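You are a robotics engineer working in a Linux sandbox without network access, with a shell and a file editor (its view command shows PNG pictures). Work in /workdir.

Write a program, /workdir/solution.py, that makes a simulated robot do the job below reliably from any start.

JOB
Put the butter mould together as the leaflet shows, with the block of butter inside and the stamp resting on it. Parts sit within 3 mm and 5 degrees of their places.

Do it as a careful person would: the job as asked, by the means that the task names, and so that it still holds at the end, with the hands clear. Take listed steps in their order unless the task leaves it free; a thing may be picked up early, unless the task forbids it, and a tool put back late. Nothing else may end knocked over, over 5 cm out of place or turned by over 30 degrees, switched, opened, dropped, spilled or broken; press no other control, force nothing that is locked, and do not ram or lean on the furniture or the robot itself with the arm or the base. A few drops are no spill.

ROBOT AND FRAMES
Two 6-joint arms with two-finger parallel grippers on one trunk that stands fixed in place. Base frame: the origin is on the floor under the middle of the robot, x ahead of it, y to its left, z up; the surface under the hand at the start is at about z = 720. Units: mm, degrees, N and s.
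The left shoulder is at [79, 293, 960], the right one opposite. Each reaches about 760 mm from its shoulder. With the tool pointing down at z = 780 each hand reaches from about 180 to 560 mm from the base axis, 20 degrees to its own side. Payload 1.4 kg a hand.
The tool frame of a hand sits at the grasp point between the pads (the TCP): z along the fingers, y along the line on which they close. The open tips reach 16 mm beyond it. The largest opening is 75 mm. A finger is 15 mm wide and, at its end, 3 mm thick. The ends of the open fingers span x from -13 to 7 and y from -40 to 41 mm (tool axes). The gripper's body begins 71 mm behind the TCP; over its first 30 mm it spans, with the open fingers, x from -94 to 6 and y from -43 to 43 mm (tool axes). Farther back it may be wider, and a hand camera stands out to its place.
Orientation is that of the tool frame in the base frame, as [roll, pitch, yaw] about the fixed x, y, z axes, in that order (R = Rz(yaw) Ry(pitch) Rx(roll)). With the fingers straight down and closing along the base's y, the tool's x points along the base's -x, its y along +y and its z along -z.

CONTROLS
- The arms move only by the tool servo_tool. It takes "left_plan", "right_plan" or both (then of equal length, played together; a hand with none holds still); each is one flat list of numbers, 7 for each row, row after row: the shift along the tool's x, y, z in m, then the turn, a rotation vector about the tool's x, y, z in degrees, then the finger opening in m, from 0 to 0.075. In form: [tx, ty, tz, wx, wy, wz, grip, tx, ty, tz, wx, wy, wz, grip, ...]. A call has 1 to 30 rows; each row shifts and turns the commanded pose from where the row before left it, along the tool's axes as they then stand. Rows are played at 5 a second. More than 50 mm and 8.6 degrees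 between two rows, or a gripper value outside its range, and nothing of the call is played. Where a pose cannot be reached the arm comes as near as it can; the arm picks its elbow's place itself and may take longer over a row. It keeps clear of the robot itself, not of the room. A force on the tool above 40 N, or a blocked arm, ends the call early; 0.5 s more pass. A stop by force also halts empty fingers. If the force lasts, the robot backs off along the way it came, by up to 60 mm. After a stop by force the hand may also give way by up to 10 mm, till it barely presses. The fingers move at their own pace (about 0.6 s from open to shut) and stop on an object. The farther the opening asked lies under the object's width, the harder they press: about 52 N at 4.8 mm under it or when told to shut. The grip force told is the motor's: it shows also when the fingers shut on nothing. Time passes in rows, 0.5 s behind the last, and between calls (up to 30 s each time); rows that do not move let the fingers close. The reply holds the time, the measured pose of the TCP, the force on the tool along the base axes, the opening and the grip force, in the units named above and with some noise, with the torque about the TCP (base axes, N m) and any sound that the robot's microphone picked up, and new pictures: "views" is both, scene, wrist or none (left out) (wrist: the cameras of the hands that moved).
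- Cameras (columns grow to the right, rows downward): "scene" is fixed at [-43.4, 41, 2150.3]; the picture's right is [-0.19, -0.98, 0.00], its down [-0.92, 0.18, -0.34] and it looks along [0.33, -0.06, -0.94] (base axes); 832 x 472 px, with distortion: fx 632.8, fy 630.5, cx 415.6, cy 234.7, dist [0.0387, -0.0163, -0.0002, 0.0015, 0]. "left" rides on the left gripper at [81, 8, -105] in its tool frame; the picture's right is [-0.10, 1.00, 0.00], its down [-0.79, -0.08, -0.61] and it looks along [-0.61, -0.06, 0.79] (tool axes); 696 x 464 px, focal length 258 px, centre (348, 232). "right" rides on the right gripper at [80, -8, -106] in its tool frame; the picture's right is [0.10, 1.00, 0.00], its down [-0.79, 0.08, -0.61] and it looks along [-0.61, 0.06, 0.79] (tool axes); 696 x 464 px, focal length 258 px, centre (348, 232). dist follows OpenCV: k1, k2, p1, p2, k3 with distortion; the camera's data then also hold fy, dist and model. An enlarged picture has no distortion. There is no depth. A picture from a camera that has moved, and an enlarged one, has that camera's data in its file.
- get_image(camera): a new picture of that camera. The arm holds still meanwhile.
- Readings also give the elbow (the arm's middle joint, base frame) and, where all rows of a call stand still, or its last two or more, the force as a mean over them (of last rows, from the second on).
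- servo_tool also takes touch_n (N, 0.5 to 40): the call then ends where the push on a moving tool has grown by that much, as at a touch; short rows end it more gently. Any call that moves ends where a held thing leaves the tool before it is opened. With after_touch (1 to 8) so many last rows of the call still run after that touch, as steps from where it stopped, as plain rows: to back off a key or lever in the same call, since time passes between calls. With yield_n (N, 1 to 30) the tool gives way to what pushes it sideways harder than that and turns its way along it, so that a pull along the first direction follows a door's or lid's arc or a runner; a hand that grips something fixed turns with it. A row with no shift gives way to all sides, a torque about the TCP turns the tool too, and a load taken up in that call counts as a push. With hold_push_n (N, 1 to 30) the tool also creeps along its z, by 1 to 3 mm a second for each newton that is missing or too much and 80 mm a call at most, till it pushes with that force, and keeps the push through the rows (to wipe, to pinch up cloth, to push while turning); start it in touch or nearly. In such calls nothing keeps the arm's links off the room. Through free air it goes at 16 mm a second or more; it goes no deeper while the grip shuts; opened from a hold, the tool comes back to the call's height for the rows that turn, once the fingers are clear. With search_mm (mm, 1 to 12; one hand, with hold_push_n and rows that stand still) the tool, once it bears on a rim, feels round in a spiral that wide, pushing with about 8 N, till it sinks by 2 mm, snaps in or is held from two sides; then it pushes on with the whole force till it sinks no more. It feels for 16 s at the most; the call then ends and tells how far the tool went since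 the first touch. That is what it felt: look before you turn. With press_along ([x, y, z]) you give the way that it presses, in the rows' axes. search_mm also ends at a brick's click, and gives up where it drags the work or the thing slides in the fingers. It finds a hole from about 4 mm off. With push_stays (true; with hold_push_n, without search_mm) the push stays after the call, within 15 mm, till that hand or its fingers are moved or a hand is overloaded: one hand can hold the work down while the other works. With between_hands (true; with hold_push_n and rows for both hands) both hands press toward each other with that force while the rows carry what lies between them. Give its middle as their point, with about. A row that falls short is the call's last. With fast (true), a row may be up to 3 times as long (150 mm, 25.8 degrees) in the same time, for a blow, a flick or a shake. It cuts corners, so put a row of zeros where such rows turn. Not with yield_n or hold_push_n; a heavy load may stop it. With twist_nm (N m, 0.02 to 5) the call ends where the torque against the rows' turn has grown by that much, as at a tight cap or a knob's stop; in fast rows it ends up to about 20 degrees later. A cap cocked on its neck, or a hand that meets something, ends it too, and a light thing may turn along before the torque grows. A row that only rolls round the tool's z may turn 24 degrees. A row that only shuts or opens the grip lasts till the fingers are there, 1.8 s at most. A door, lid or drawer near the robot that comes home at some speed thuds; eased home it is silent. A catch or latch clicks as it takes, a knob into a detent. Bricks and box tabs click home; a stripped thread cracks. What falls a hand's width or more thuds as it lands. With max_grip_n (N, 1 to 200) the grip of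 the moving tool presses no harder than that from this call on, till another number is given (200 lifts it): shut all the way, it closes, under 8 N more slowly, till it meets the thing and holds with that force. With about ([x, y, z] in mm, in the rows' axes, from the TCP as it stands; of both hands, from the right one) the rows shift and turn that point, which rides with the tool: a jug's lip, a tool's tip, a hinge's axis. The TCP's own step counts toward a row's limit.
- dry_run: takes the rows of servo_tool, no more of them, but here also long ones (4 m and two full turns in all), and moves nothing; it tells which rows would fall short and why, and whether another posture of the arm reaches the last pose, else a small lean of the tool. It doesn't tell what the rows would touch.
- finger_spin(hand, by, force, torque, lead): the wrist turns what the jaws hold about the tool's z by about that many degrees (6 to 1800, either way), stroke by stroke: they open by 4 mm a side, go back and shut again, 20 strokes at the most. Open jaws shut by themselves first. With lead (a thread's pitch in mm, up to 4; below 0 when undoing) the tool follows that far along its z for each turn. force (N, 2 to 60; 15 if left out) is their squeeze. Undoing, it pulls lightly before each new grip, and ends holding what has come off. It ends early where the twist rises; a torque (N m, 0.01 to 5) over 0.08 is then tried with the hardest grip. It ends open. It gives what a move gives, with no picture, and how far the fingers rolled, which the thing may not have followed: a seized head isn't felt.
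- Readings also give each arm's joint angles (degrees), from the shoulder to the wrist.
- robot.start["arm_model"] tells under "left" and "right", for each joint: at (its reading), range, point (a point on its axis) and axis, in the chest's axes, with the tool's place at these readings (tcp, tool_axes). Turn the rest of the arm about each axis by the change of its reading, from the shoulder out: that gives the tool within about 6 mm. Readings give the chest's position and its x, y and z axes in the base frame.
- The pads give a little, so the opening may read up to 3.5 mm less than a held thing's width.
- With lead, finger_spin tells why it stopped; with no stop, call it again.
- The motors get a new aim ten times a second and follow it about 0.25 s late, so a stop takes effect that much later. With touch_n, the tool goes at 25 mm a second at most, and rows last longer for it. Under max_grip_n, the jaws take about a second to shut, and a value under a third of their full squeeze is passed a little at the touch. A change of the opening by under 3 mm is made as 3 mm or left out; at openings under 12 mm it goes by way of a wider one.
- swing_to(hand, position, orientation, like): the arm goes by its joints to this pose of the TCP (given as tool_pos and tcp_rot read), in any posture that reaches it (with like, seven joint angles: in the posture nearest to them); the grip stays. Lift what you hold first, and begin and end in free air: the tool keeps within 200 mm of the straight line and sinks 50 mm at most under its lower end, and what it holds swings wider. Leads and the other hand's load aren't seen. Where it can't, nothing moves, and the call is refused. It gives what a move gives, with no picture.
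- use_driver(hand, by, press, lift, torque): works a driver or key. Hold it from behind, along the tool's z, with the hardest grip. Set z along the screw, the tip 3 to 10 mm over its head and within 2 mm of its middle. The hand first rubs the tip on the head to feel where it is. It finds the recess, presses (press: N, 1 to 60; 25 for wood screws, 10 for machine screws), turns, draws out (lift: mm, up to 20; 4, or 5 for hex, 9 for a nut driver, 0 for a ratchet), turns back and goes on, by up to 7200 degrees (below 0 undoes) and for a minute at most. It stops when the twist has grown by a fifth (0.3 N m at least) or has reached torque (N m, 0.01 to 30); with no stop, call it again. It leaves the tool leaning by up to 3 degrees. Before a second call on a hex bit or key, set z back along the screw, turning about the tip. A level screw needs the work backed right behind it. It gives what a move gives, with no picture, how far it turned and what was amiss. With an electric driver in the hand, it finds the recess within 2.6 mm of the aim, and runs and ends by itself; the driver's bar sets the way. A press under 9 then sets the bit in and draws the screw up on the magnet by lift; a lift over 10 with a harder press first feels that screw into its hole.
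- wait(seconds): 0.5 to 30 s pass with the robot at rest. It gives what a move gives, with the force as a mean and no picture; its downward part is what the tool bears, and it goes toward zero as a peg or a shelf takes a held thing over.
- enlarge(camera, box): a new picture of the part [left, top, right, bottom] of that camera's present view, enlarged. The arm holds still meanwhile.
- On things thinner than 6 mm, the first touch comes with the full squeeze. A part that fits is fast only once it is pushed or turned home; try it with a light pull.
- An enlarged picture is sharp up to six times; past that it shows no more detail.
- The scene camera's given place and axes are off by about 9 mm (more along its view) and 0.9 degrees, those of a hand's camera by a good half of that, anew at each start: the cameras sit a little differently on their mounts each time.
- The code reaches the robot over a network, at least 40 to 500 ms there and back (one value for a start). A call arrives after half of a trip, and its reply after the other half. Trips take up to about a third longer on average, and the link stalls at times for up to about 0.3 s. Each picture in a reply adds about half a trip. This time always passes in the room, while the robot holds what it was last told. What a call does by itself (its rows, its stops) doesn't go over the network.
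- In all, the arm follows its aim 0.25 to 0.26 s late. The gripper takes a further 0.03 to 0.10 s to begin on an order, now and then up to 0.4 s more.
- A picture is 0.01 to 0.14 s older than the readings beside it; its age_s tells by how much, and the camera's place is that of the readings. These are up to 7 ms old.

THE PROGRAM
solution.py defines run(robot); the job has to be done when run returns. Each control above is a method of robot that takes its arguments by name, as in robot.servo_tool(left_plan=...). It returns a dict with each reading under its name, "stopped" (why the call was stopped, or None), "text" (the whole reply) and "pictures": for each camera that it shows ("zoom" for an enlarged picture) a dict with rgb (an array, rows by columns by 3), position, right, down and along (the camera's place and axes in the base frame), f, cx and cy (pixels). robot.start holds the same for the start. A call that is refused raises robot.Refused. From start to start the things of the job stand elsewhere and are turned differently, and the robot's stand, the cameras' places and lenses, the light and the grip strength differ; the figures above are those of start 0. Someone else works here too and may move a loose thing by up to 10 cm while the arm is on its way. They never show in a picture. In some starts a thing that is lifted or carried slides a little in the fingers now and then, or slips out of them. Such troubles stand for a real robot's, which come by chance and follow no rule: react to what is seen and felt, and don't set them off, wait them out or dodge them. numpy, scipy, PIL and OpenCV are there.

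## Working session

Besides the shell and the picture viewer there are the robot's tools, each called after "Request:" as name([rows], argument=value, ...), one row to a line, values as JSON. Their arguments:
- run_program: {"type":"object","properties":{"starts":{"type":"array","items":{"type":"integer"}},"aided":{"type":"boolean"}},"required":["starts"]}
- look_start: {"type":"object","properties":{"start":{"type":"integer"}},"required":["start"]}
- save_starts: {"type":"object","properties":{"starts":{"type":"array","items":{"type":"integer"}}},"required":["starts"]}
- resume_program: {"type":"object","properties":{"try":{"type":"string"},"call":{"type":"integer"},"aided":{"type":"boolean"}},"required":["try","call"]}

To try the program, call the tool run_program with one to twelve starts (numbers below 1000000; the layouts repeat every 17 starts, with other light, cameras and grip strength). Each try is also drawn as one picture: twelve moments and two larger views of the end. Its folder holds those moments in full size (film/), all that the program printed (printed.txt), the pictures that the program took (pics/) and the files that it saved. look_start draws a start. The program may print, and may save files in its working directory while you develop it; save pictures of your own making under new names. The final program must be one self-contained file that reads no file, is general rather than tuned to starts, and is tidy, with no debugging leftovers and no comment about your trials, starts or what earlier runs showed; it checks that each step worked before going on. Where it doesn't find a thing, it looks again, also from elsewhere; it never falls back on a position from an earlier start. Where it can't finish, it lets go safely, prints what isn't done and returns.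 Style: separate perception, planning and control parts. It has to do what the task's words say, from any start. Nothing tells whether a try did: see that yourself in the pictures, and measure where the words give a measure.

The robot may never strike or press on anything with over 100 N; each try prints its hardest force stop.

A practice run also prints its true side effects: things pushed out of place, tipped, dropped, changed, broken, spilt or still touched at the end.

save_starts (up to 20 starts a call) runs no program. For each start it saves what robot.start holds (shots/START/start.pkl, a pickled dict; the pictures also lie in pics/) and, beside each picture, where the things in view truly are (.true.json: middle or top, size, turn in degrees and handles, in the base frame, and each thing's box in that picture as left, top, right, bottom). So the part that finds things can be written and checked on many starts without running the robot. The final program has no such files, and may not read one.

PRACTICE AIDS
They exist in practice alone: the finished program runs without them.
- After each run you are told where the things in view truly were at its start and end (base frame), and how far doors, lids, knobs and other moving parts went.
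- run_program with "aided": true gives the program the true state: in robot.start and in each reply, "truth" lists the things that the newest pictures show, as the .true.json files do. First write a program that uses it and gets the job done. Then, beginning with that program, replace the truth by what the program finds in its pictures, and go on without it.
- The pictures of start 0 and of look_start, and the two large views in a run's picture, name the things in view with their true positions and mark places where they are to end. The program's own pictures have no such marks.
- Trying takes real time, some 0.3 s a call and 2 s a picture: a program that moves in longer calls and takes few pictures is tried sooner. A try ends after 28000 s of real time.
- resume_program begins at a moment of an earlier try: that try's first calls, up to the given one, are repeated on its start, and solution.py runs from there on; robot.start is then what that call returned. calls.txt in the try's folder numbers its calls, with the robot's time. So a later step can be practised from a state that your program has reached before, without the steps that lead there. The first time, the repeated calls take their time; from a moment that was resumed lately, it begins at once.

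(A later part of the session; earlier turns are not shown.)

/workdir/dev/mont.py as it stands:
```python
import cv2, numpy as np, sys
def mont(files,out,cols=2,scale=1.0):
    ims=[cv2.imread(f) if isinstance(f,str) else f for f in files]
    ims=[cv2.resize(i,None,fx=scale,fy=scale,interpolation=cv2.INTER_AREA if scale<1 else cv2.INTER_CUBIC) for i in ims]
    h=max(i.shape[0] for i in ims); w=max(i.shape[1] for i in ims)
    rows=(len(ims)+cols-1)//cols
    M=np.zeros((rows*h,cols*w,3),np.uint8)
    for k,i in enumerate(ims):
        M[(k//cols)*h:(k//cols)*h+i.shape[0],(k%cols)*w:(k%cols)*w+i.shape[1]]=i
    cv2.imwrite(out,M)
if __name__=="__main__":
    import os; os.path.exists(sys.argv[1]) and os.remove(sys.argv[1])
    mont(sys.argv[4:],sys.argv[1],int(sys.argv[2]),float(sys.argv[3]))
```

Request:
run_program(starts=[1000,1001,1002,1003,1004,1005,1006,1007,1008,1009,1010,1011])

```text
start 1000: the program ran to its end; ended at 843 s after 451 calls; force stops 0; side effects: none; picture: runs/052_start1000/film.png
truly, at the start (base frame, mm): butter mould base middle [575.0, -62.0, 731.0], turned 54.0 degrees; grooved side board middle [592.0, 186.0, 763.0], turned -110.0 degrees; dark end board middle [395.0, 101.0, 758.0], turned -79.0 degrees; grooved side board middle [517.0, 214.0, 763.0], turned -110.0 degrees; dark end board middle [384.0, 160.0, 758.0], turned -79.0 degrees; mould hoop middle [594.0, -323.0, 728.0], turned 180.0 degrees; block of cold butter middle [392.0, -40.0, 743.0], turned 65.0 degrees; butter stamp middle [503.0, -532.0, 749.0], turned 71.0 degrees; short board rack middle [389.0, 131.0, 732.0], turned 11.0 degrees; long board rack middle [555.0, 200.0, 732.0], turned -110.0 degrees; butter slab middle [400.0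, -303.0, 725.0], turned -91.0 degrees
truly, at the end (base frame, mm): butter mould base middle [535.0, -19.0, 731.0], turned 76.0 degrees; grooved side board middle [567.0, -27.0, 767.0], turned -104.0 degrees; dark end board middle [521.0, -70.0, 772.0], turned -103.0 degrees; grooved side board middle [502.0, -12.0, 767.0], turned 76.0 degrees; dark end board middle [547.0, 31.0, 772.0], turned -103.0 degrees; mould hoop middle [535.0, -20.0, 794.0], turned -104.0 degrees; block of cold butter middle [535.0, -21.0, 765.0], turned 76.0 degrees; butter stamp middle [534.0, -18.0, 817.0], turned 76.0 degrees; butter slab middle [400.0, -303.0, 725.0], turned -91.0 degrees; short board rack middle [389.0, 133.0, 732.0], turned 11.0 degrees; long board rack middle [559.0, 199.0, 732.0], turned -110.0 degrees
The mould is put together.

start 1001: the program ran to its end; ended at 604 s after 360 calls; force stops 0; side effects: none; picture: runs/052_start1001/film.png
truly, at the start (base frame, mm): butter mould base middle [498.0, -53.0, 731.0], turned 150.0 degrees; grooved side board middle [554.0, 213.0, 763.0], turned -85.0 degrees; dark end board middle [392.0, 172.0, 758.0], turned -62.0 degrees; grooved side board middle [474.0, 207.0, 763.0], turned -85.0 degrees; dark end board middle [363.0, 225.0, 758.0], turned -62.0 degrees; mould hoop middle [614.0, -381.0, 728.0], turned -151.0 degrees; block of cold butter middle [439.0, -275.0, 750.0], turned 71.0 degrees; butter stamp middle [432.0, -431.0, 749.0], turned -18.0 degrees; short board rack middle [377.0, 198.0, 732.0], turned 28.0 degrees; long board rack middle [514.0, 210.0, 732.0], turned -85.0 degrees; butter slab middle [370.0, -298.0, 725.0], turned -86.0 degrees
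truly, at the end (base frame, mm): butter mould base middle [495.0, -52.0, 731.0], turned 151.0 degrees; grooved side board middle [511.0, -22.0, 767.0], turned -29.0 degrees; dark end board middle [539.0, -78.0, 772.0], turned -29.0 degrees; grooved side board middle [478.0, -81.0, 767.0], turned 151.0 degrees; dark end board middle [449.0, -27.0, 772.0], turned -29.0 degrees; mould hoop middle [495.0, -52.0, 794.0], turned -29.0 degrees; block of cold butter middle [494.0, -51.0, 765.0], turned -29.0 degrees; butter stamp middle [495.0, -51.0, 817.0], turned -29.0 degrees; butter slab middle [370.0, -298.0, 725.0], turned -86.0 degrees; short board rack middle [377.0, 199.0, 732.0], turned 28.0 degrees; long board rack middle [513.0, 210.0, 732.0], turned -85.0 degrees
The mould is put together.

start 1002: the program ran to its end; ended at 563 s after 352 calls; force stops 0; side effects: none; picture: runs/052_start1002/film.png
truly, at the start (base frame, mm): butter mould base middle [493.0, -63.0, 731.0], turned -30.0 degrees; grooved side board middle [589.0, 154.0, 763.0], turned -111.0 degrees; dark end board middle [410.0, 160.0, 758.0], turned -74.0 degrees; grooved side board middle [514.0, 183.0, 763.0], turned -111.0 degrees; dark end board middle [394.0, 218.0, 758.0], turned -74.0 degrees; mould hoop middle [674.0, -479.0, 728.0], turned -130.0 degrees; block of cold butter middle [475.0, -350.0, 750.0], turned -94.0 degrees; butter stamp middle [346.0, -473.0, 749.0], turned 97.0 degrees; butter slab middle [407.0, -323.0, 725.0], turned -83.0 degrees; short board rack middle [402.0, 189.0, 732.0], turned 16.0 degrees; long board rack middle [551.0, 168.0, 732.0], turned -111.0 degrees
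truly, at the end (base frame, mm): butter mould base middle [491.0, -61.0, 731.0], turned -30.0 degrees; grooved side board middle [474.0, -90.0, 767.0], turned 150.0 degrees; dark end board middle [444.0, -36.0, 772.0], turned -30.0 degrees; grooved side board middle [507.0, -32.0, 767.0], turned -30.0 degrees; dark end board middle [535.0, -88.0, 772.0], turned -30.0 degrees; mould hoop middle [490.0, -61.0, 794.0], turned -30.0 degrees; block of cold butter middle [489.0, -60.0, 765.0], turned -29.0 degrees; butter stamp middle [491.0, -61.0, 817.0], turned 150.0 degrees; butter slab middle [407.0, -323.0, 725.0], turned -83.0 degrees; short board rack middle [401.0, 195.0, 732.0], turned 16.0 degrees; long board rack middle [555.0, 167.0, 732.0], turned -112.0 degrees
The mould is put together.

start 1003: the program ran to its end; ended at 512 s after 327 calls; force stops 0; side effects: none; picture: runs/052_start1003/film.png
truly, at the start (base frame, mm): butter mould base middle [416.0, -8.0, 731.0], turned -6.0 degrees; grooved side board middle [656.0, 288.0, 763.0], turned -67.0 degrees; dark end board middle [369.0, 131.0, 758.0], turned -116.0 degrees; grooved side board middle [582.0, 258.0, 763.0], turned -67.0 degrees; dark end board middle [395.0, 185.0, 758.0], turned -116.0 degrees; mould hoop middle [563.0, -204.0, 728.0], turned -105.0 degrees; block of cold butter middle [334.0, -241.0, 753.0], turned 93.0 degrees; butter stamp middle [504.0, -473.0, 749.0], turned 121.0 degrees; short board rack middle [382.0, 158.0, 732.0], turned -26.0 degrees; butter slab middle [358.0, -213.0, 725.0], turned -100.0 degrees; long board rack middle [619.0, 273.0, 732.0], turned -67.0 degrees
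truly, at the end (base frame, mm): butter mould base middle [416.0, -7.0, 731.0], turned -7.0 degrees; grooved side board middle [419.0, 26.0, 767.0], turned -7.0 degrees; dark end board middle [363.0, -2.0, 772.0], turned 173.0 degrees; grooved side board middle [412.0, -40.0, 767.0], turned 173.0 degrees; dark end board middle [467.0, -14.0, 772.0], turned 173.0 degrees; mould hoop middle [416.0, -7.0, 794.0], turned -7.0 degrees; block of cold butter middle [415.0, -6.0, 765.0], turned 173.0 degrees; butter stamp middle [416.0, -6.0, 817.0], turned 173.0 degrees; butter slab middle [358.0, -213.0, 725.0], turned -100.0 degrees; short board rack middle [382.0, 158.0, 732.0], turned -26.0 degrees; long board rack middle [622.0, 274.0, 732.0], turned -67.0 degrees
The mould is put together.

start 1004: the program ran to its end; ended at 433 s after 291 calls; force stops 0; side effects: none; picture: runs/052_start1004/film.png
truly, at the start (base frame, mm): butter mould base middle [340.0, 32.0, 731.0], turned -87.0 degrees; grooved side board middle [612.0, 238.0, 763.0], turned -113.0 degrees; dark end board middle [392.0, 238.0, 758.0], turned -106.0 degrees; grooved side board middle [539.0, 269.0, 763.0], turned -113.0 degrees; dark end board middle [409.0, 296.0, 758.0], turned -106.0 degrees; mould hoop middle [683.0, -251.0, 728.0], turned -101.0 degrees; block of cold butter middle [550.0, -99.0, 753.0], turned 169.0 degrees; butter stamp middle [563.0, -417.0, 749.0], turned -105.0 degrees; short board rack middle [400.0, 267.0, 732.0], turned -16.0 degrees; butter slab middle [505.0, -96.0, 725.0], turned -104.0 degrees; long board rack middle [576.0, 254.0, 732.0], turned -113.0 degrees
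truly, at the end (base frame, mm): butter mould base middle [340.0, 33.0, 731.0], turned -87.0 degrees; grooved side board middle [373.0, 35.0, 767.0], turned -87.0 degrees; dark end board middle [342.0, -19.0, 772.0], turned -87.0 degrees; grooved side board middle [306.0, 31.0, 767.0], turned 93.0 degrees; dark end board middle [336.0, 85.0, 772.0], turned -87.0 degrees; mould hoop middle [339.0, 32.0, 794.0], turned -87.0 degrees; block of cold butter middle [339.0, 34.0, 765.0], turned -87.0 degrees; butter stamp middle [339.0, 34.0, 817.0], turned -87.0 degrees; short board rack middle [400.0, 266.0, 732.0], turned -16.0 degrees; long board rack middle [578.0, 253.0, 732.0], turned -113.0 degrees
The mould is put together.

start 1005: the program ran to its end; ended at 1196 s after 521 calls; force stops 0; side effects: none; picture: runs/052_start1005/film.png
truly, at the start (base frame, mm): butter mould base middle [629.0, -29.0, 731.0], turned -108.0 degrees; grooved side board middle [780.0, 175.0, 763.0], turned -167.0 degrees; dark end board middle [510.0, 117.0, 758.0], turned -97.0 degrees; grooved side board middle [762.0, 253.0, 763.0], turned -167.0 degrees; dark end board middle [517.0, 177.0, 758.0], turned -97.0 degrees; mould hoop middle [400.0, -368.0, 728.0], turned 131.0 degrees; block of cold butter middle [364.0, -94.0, 751.0], turned -41.0 degrees; butter stamp middle [207.0, -198.0, 749.0], turned -137.0 degrees; butter slab middle [328.0, -35.0, 725.0], turned -122.0 degrees; short board rack middle [513.0, 147.0, 732.0], turned -7.0 degrees
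truly, at the end (base frame, mm): butter mould base middle [628.0, -30.0, 731.0], turned -108.0 degrees; grooved side board middle [660.0, -40.0, 767.0], turned -108.0 degrees; dark end board middle [611.0, -79.0, 772.0], turned -108.0 degrees; grooved side board middle [596.0, -18.0, 767.0], turned 72.0 degrees; dark end board middle [645.0, 20.0, 772.0], turned -108.0 degrees; mould hoop middle [628.0, -29.0, 794.0], turned 72.0 degrees; block of cold butter middle [627.0, -29.0, 765.0], turned 70.0 degrees; butter stamp middle [629.0, -28.0, 817.0], turned -108.0 degrees; whey pail middle [494.0, -639.0, 790.0], turned -131.0 degrees; short board rack middle [513.0, 147.0, 732.0], turned -7.0 degrees
Planning anew: the fingers did not get down to the end board
Planning anew: the stamp is not where it was
Planning anew: the stamp is not where it was
The mould is put together.

start 1006: the program ran to its end; ended at 815 s after 407 calls; force stops 0; side effects: none; picture: runs/052_start1006/film.png
truly, at the start (base frame, mm): butter mould base middle [487.0, 50.0, 731.0], turned 173.0 degrees; grooved side board middle [614.0, 312.0, 763.0], turned -104.0 degrees; dark end board middle [384.0, 261.0, 758.0], turned -100.0 degrees; grooved side board middle [537.0, 331.0, 763.0], turned -104.0 degrees; dark end board middle [395.0, 320.0, 758.0], turned -100.0 degrees; mould hoop middle [621.0, -243.0, 728.0], turned 79.0 degrees; block of cold butter middle [367.0, -486.0, 743.0], turned -145.0 degrees; butter stamp middle [561.0, -468.0, 749.0], turned 97.0 degrees; short board rack middle [390.0, 291.0, 732.0], turned -10.0 degrees; butter slab middle [376.0, -220.0, 725.0], turned -88.0 degrees; long board rack middle [575.0, 321.0, 732.0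], turned -104.0 degrees
truly, at the end (base frame, mm): butter mould base middle [489.0, 51.0, 731.0], turned 173.0 degrees; grooved side board middle [485.0, 18.0, 767.0], turned 173.0 degrees; dark end board middle [541.0, 45.0, 772.0], turned 172.0 degrees; grooved side board middle [494.0, 84.0, 767.0], turned -7.0 degrees; dark end board middle [437.0, 57.0, 772.0], turned 172.0 degrees; mould hoop middle [489.0, 51.0, 794.0], turned 173.0 degrees; block of cold butter middle [488.0, 52.0, 765.0], turned 173.0 degrees; butter stamp middle [489.0, 51.0, 817.0], turned 172.0 degrees; short board rack middle [390.0, 291.0, 732.0], turned -10.0 degrees; butter slab middle [376.0, -220.0, 725.0], turned -88.0 degrees; long board rack middle [578.0, 320.0, 732.0], turned -104.0 degrees
Planning anew: the side board lies otherwise than thought
Planning anew: the butter is not where it was
The mould is put together.

start 1007: the program ran to its end; ended at 768 s after 468 calls; force stops 0; side effects: none; picture: runs/052_start1007/film.png
truly, at the start (base frame, mm): butter mould base middle [485.0, 19.0, 731.0], turned 172.0 degrees; grooved side board middle [609.0, 262.0, 763.0], turned -100.0 degrees; dark end board middle [397.0, 165.0, 758.0], turned -58.0 degrees; grooved side board middle [530.0, 275.0, 763.0], turned -100.0 degrees; dark end board middle [366.0, 216.0, 758.0], turned -58.0 degrees; mould hoop middle [553.0, -147.0, 728.0], turned -2.0 degrees; block of cold butter middle [488.0, -282.0, 743.0], turned 58.0 degrees; butter stamp middle [404.0, -434.0, 749.0], turned -43.0 degrees; butter slab middle [397.0, -194.0, 725.0], turned -89.0 degrees; short board rack middle [382.0, 190.0, 732.0], turned 32.0 degrees; long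 board rack middle [569.0, 269.0, 732.0], turned -100.0 degrees
truly, at the end (base frame, mm): butter mould base middle [482.0, 19.0, 731.0], turned 173.0 degrees; grooved side board middle [478.0, -14.0, 767.0], turned 173.0 degrees; dark end board middle [534.0, 13.0, 772.0], turned -7.0 degrees; grooved side board middle [486.0, 52.0, 767.0], turned -7.0 degrees; dark end board middle [430.0, 25.0, 772.0], turned 173.0 degrees; mould hoop middle [482.0, 19.0, 794.0], turned -7.0 degrees; block of cold butter middle [484.0, 19.0, 765.0], turned -7.0 degrees; butter stamp middle [481.0, 19.0, 817.0], turned -7.0 degrees; short board rack middle [381.0, 192.0, 732.0], turned 31.0 degrees; butter slab middle [397.0, -194.0, 725.0], turned -89.0 degrees; long board rack middle [573.0, 268.0, 732.0], turned -100.0 degrees
Planning anew: the side board lies otherwise than thought
Planning anew: the fingers did not get down to the side board
The mould is put together.

start 1008: the program ran to its end; ended at 631 s after 325 calls; force stops 0; side effects: none; picture: runs/052_start1008/film.png
truly, at the start (base frame, mm): butter mould base middle [434.0, 125.0, 731.0], turned -170.0 degrees; grooved side board middle [540.0, 369.0, 763.0], turned -62.0 degrees; dark end board middle [358.0, 270.0, 758.0], turned -90.0 degrees; grooved side board middle [470.0, 331.0, 763.0], turned -62.0 degrees; dark end board middle [358.0, 330.0, 758.0], turned -90.0 degrees; mould hoop middle [562.0, -239.0, 728.0], turned 94.0 degrees; block of cold butter middle [492.0, -31.0, 743.0], turned -79.0 degrees; butter stamp middle [400.0, -344.0, 749.0], turned 103.0 degrees; butter slab middle [381.0, -191.0, 725.0], turned -85.0 degrees; short board rack middle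 [358.0, 300.0, 732.0], turned 0.0 degrees; long board rack middle [505.0, 350.0, 732.0], turned -62.0 degrees
truly, at the end (base frame, mm): butter mould base middle [434.0, 124.0, 731.0], turned -170.0 degrees; grooved side board middle [440.0, 91.0, 767.0], turned -170.0 degrees; dark end board middle [485.0, 133.0, 772.0], turned -170.0 degrees; grooved side board middle [428.0, 157.0, 767.0], turned 10.0 degrees; dark end board middle [382.0, 114.0, 772.0], turned -170.0 degrees; mould hoop middle [433.0, 124.0, 794.0], turned -170.0 degrees; block of cold butter middle [434.0, 124.0, 765.0], turned 10.0 degrees; butter stamp middle [433.0, 125.0, 817.0], turned -170.0 degrees; short board rack middle [358.0, 300.0, 732.0], turned 0.0 degrees; long board rack middle [504.0, 350.0, 732.0], turned -62.0 degrees; butter slab middle [381.0, -191.0, 725.0], turned -85.0 degrees
The mould is put together.

start 1009: the program ran to its end; ended at 627 s after 374 calls; force stops 0; side effects: none; picture: runs/052_start1009/film.png
truly, at the start (base frame, mm): butter mould base middle [443.0, 58.0, 731.0], turned 149.0 degrees; grooved side board middle [688.0, 313.0, 763.0], turned -77.0 degrees; dark end board middle [322.0, 254.0, 758.0], turned -93.0 degrees; grooved side board middle [610.0, 295.0, 763.0], turned -77.0 degrees; dark end board middle [325.0, 314.0, 758.0], turned -93.0 degrees; mould hoop middle [344.0, -379.0, 728.0], turned -69.0 degrees; block of cold butter middle [590.0, -128.0, 743.0], turned 140.0 degrees; butter stamp middle [550.0, -258.0, 749.0], turned 62.0 degrees; short board rack middle [323.0, 284.0, 732.0], turned -3.0 degrees; butter slab middle [349.0, -198.0, 725.0], turned -93.0 degrees; long board rack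 middle [649.0, 304.0, 732.0], turned -77.0 degrees
truly, at the end (base frame, mm): butter mould base middle [440.0, 59.0, 731.0], turned 149.0 degrees; grooved side board middle [456.0, 88.0, 767.0], turned -31.0 degrees; dark end board middle [394.0, 86.0, 772.0], turned -31.0 degrees; grooved side board middle [422.0, 31.0, 767.0], turned 149.0 degrees; dark end board middle [483.0, 32.0, 772.0], turned -31.0 degrees; mould hoop middle [438.0, 60.0, 794.0], turned -31.0 degrees; block of cold butter middle [438.0, 59.0, 765.0], turned 149.0 degrees; butter stamp middle [439.0, 60.0, 817.0], turned 148.0 degrees; short board rack middle [323.0, 283.0, 732.0], turned -3.0 degrees; butter slab middle [349.0, -198.0, 725.0], turned -93.0 degrees; long board rack middle [642.0, 297.0, 732.0], turned -77.0 degrees
Planning anew: the side board lies otherwise than thought
The mould is put together.

start 1010: the program ran to its end; ended at 807 s after 397 calls; force stops 0; side effects: none; picture: runs/052_start1010/film.png
truly, at the start (base frame, mm): butter mould base middle [468.0, 63.0, 731.0], turned -171.0 degrees; grooved side board middle [651.0, 295.0, 763.0], turned -89.0 degrees; dark end board middle [477.0, 329.0, 758.0], turned -79.0 degrees; grooved side board middle [571.0, 294.0, 763.0], turned -89.0 degrees; dark end board middle [466.0, 388.0, 758.0], turned -79.0 degrees; mould hoop middle [585.0, -289.0, 728.0], turned 155.0 degrees; block of cold butter middle [531.0, -152.0, 743.0], turned -11.0 degrees; butter stamp middle [366.0, -318.0, 749.0], turned -63.0 degrees; short board rack middle [471.0, 358.0, 732.0], turned 11.0 degrees; long board rack middle [611.0, 294.0, 732.0], turned -89.0 degrees; butter slab middle [381.0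, -160.0, 725.0], turned -89.0 degrees
truly, at the end (base frame, mm): butter mould base middle [441.0, 30.0, 731.0], turned 180.0 degrees; grooved side board middle [441.0, -3.0, 767.0], turned 180.0 degrees; dark end board middle [388.0, 31.0, 772.0], turned 180.0 degrees; grooved side board middle [441.0, 64.0, 767.0], turned 0.0 degrees; dark end board middle [493.0, 30.0, 772.0], turned 180.0 degrees; mould hoop middle [441.0, 30.0, 794.0], turned 180.0 degrees; block of cold butter middle [440.0, 31.0, 765.0], turned 0.0 degrees; butter stamp middle [441.0, 32.0, 817.0], turned 0.0 degrees; short board rack middle [472.0, 357.0, 732.0], turned 11.0 degrees; butter slab middle [381.0, -160.0, 725.0], turned -89.0 degrees; long board rack middle [608.0, 292.0, 732.0], turned -87.0 degrees
The mould is put together.

start 1011: the program ran to its end; ended at 819 s after 422 calls; force stops 0; side effects: none; picture: runs/052_start1011/film.png
truly, at the start (base frame, mm): butter mould base middle [520.0, -124.0, 731.0], turned -4.0 degrees; grooved side board middle [676.0, 82.0, 763.0], turned -95.0 degrees; dark end board middle [442.0, 158.0, 758.0], turned -121.0 degrees; grooved side board middle [596.0, 89.0, 763.0], turned -95.0 degrees; dark end board middle [473.0, 210.0, 758.0], turned -121.0 degrees; mould hoop middle [586.0, -418.0, 728.0], turned 45.0 degrees; block of cold butter middle [340.0, -141.0, 743.0], turned -116.0 degrees; butter stamp middle [350.0, -525.0, 749.0], turned -88.0 degrees; butter slab middle [378.0, -327.0, 725.0], turned -94.0 degrees; short board rack middle [458.0, 184.0, 732.0], turned -31.0 degrees
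truly, at the end (base frame, mm): butter mould base middle [522.0, -123.0, 731.0], turned -4.0 degrees; grooved side board middle [518.0, -156.0, 767.0], turned 176.0 degrees; dark end board middle [573.0, -128.0, 772.0], turned 176.0 degrees; grooved side board middle [524.0, -90.0, 767.0], turned -4.0 degrees; dark end board middle [469.0, -120.0, 772.0], turned 176.0 degrees; mould hoop middle [521.0, -123.0, 794.0], turned 176.0 degrees; block of cold butter middle [521.0, -123.0, 765.0], turned 175.0 degrees; butter stamp middle [521.0, -124.0, 817.0], turned -5.0 degrees; butter slab middle [378.0, -327.0, 725.0], turned -94.0 degrees; short board rack middle [458.0, 184.0, 732.0], turned -31.0 degrees
The mould is put together.
```

```bash
cd /workdir && cp solution.py dev/fallback_052.py && ls runs/052_start1005 && cat runs/052_start1005/printed.txt | cut -c1-200 && df -h /workdir | tail -1 && du -sh runs
```

```text
calls.txt
film
film.png
pics
printed.txt
solution.py
Planning anew: the fingers did not get down to the end board
Planning anew: the stamp is not where it was
Planning anew: the stamp is not where it was
The mould is put together.
/dev/vda        252G   13G   69G  16% /
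11G	runs
```

View /workdir/runs/052_start1005/film.png

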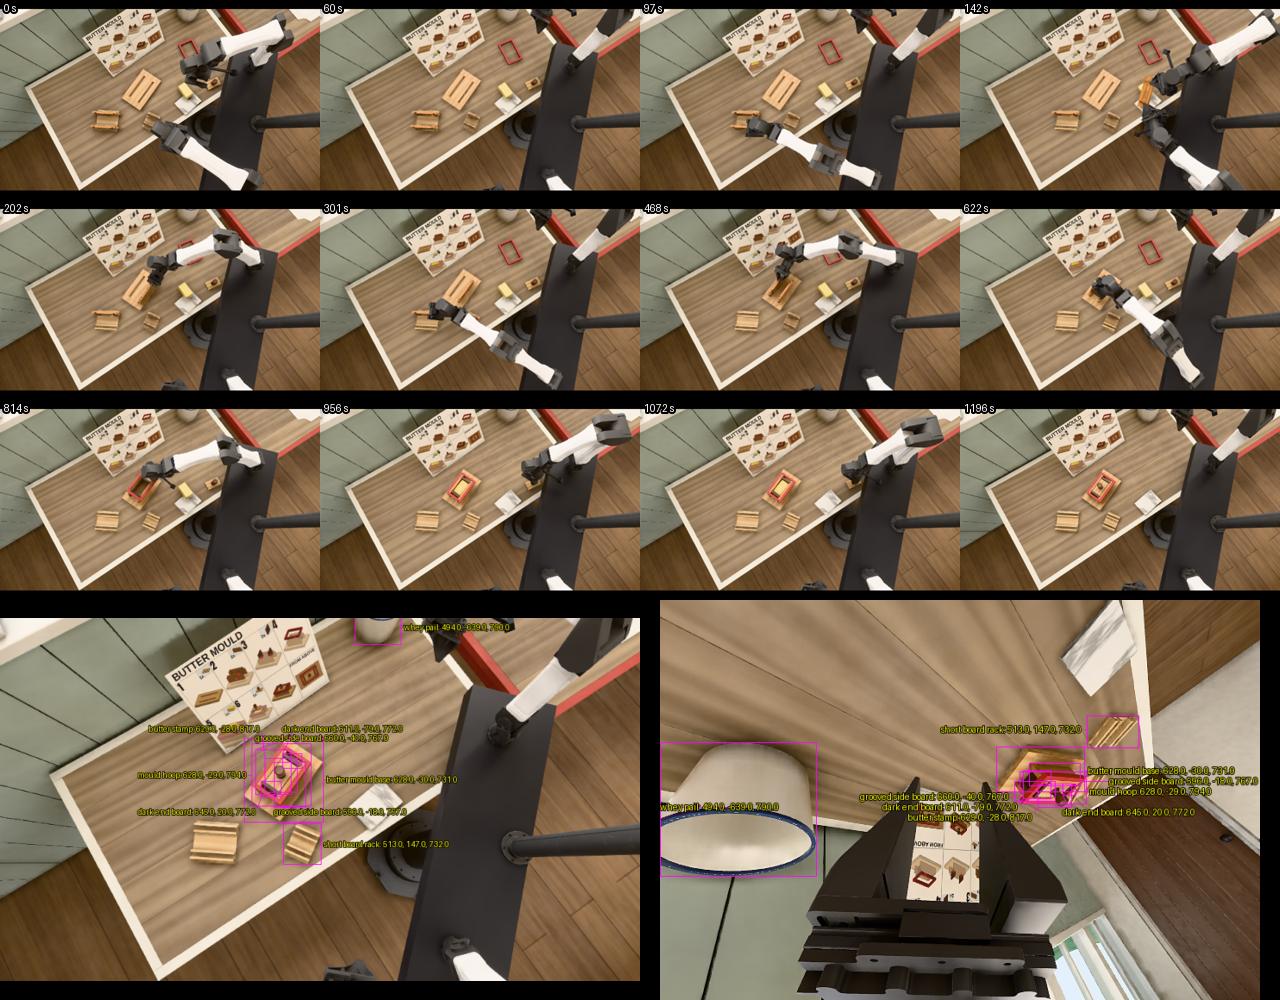

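```bash
cd /workdir && awk '$2>925' runs/052_start1005/calls.txt | tr '\n' ';' | cut -c1-2600; echo; ls runs/052_start1005/pics | grep png | tail -70 | tr '\n' ' '
```

```text
405 941.9 s servo_tool;406 947.1 s servo_tool;407 947.6 s enlarge;408 948.3 s enlarge;409 951.1 s servo_tool;410 951.5 s enlarge;411 952.3 s enlarge;412 953.1 s enlarge;413 956.0 s servo_tool;414 958.2 s servo_tool;415 961.1 s servo_tool;416 963.3 s servo_tool;417 965.8 s servo_tool;418 968.9 s servo_tool;419 969.3 s enlarge;420 970.0 s enlarge;421 970.7 s enlarge;422 977.1 s servo_tool;423 981.5 s servo_tool;424 981.9 s get_image;425 982.7 s get_image;426 983.6 s get_image;427 990.6 s enlarge;428 991.3 s enlarge;429 992.0 s enlarge;430 994.8 s servo_tool;431 1001.8 s servo_tool;432 1002.9 s servo_tool;433 1003.4 s enlarge;434 1004.1 s enlarge;435 1004.8 s enlarge;436 1008.3 s servo_tool;437 1015.3 s servo_tool;438 1016.5 s servo_tool;439 1016.9 s get_image;440 1017.8 s get_image;441 1018.6 s get_image;442 1025.1 s enlarge;443 1025.8 s enlarge;444 1026.5 s enlarge;445 1027.2 s enlarge;446 1027.9 s enlarge;447 1028.5 s enlarge;448 1048.8 s servo_tool;449 1053.3 s servo_tool;450 1053.7 s enlarge;451 1054.4 s enlarge;452 1055.2 s enlarge;453 1058.1 s servo_tool;454 1058.6 s enlarge;455 1059.4 s enlarge;456 1060.1 s enlarge;457 1062.9 s servo_tool;458 1065.8 s servo_tool;459 1066.2 s enlarge;460 1067.0 s enlarge;461 1067.8 s enlarge;462 1069.9 s servo_tool;463 1071.6 s servo_tool;464 1074.5 s servo_tool;465 1075.0 s enlarge;466 1075.8 s enlarge;467 1076.5 s enlarge;468 1084.7 s servo_tool;469 1085.8 s servo_tool;470 1086.2 s enlarge;471 1091.0 s servo_tool;472 1092.6 s servo_tool;473 1094.3 s servo_tool;474 1097.5 s servo_tool;475 1097.9 s enlarge;476 1100.2 s servo_tool;477 1103.7 s servo_tool;478 1104.1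 s enlarge;479 1106.9 s servo_tool;480 1107.3 s enlarge;481 1110.1 s servo_tool;482 1113.3 s servo_tool;483 1113.7 s enlarge;484 1115.7 s servo_tool;485 1117.3 s servo_tool;486 1120.2 s servo_tool;487 1120.7 s enlarge;488 1126.7 s servo_tool;489 1127.1 s enlarge;490 1128.3 s enlarge;491 1135.0 s servo_tool;492 1137.5 s servo_tool;493 1140.5 s servo_tool;494 1143.0 s servo_tool;495 1145.5 s servo_tool;496 1147.9 s servo_tool;497 1150.5 s servo_tool;498 1152.6 s servo_tool;499 1155.2 s servo_tool;500 1155.7 s enlarge;501 1156.7 s enlarge;502 1159.1 s servo_tool;503 1159.6 s enlarge;504 1160.5 s enlarge;505 1167.7 s servo_tool;506 1168.2 s enlarge;507 1169.0 s enlarge;508 1172.8 s servo_tool;509 1175.2 s servo_tool;510 1177.7 s servo_tool;511 1178.1 s enlarge;512 1178.9 s enlarge;513 1181.3 s servo_tool;514 1184.0 s servo_tool;515 1184.5 s enlarge;516 1185.4 s enlarge;517 1192.4 s servo_tool;518 1192.9 s enlarge;519 1193.7 s enlarge;520 1194.5 s enlarge;521 119

434_zoom.png 435_zoom.png 437_zoom.png 438_zoom.png 440_zoom.png 441_zoom.png 448_zoom.png 449_zoom.png 452_zoom.png 453_zoom.png 456_zoom.png 457_zoom.png 459_zoom.png 460_zoom.png 461_zoom.png 469_zoom.png 470_zoom.png 471_zoom.png 474_scene.png 475_left.png 476_right.png 477_zoom.png 478_zoom.png 479_zoom.png 483_zoom.png 484_zoom.png 485_zoom.png 489_scene.png 490_left.png 491_right.png 492_zoom.png 493_zoom.png 494_zoom.png 495_zoom.png 496_zoom.png 497_zoom.png 500_zoom.png 501_zoom.png 502_zoom.png 504_zoom.png 505_zoom.png 506_zoom.png 509_zoom.png 510_zoom.png 511_zoom.png 516_zoom.png 517_zoom.png 518_zoom.png 521_zoom.png 526_zoom.png 529_zoom.png 531_zoom.png 534_zoom.png 538_zoom.png 540_zoom.png 541_zoom.png 552_zoom.png 553_zoom.png 555_zoom.png 556_zoom.png 558_zoom.png 559_zoom.png 563_zoom.png 564_zoom.png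 567_zoom.png 568_zoom.png 571_zoom.png 572_zoom.png 573_zoom.png 574_zoom.png 
```

```bash
cd /workdir/runs/052_start1005/pics && python3 /workdir/dev/mont.py /tmp/m.png 4 0.5 459_zoom.png 460_zoom.png 461_zoom.png 469_zoom.png 470_zoom.png 471_zoom.png 483_zoom.png 484_zoom.png 485_zoom.png 500_zoom.png 501_zoom.png 502_zoom.png 516_zoom.png 517_zoom.png 521_zoom.png 534_zoom.png
```

```text
(no output)
```

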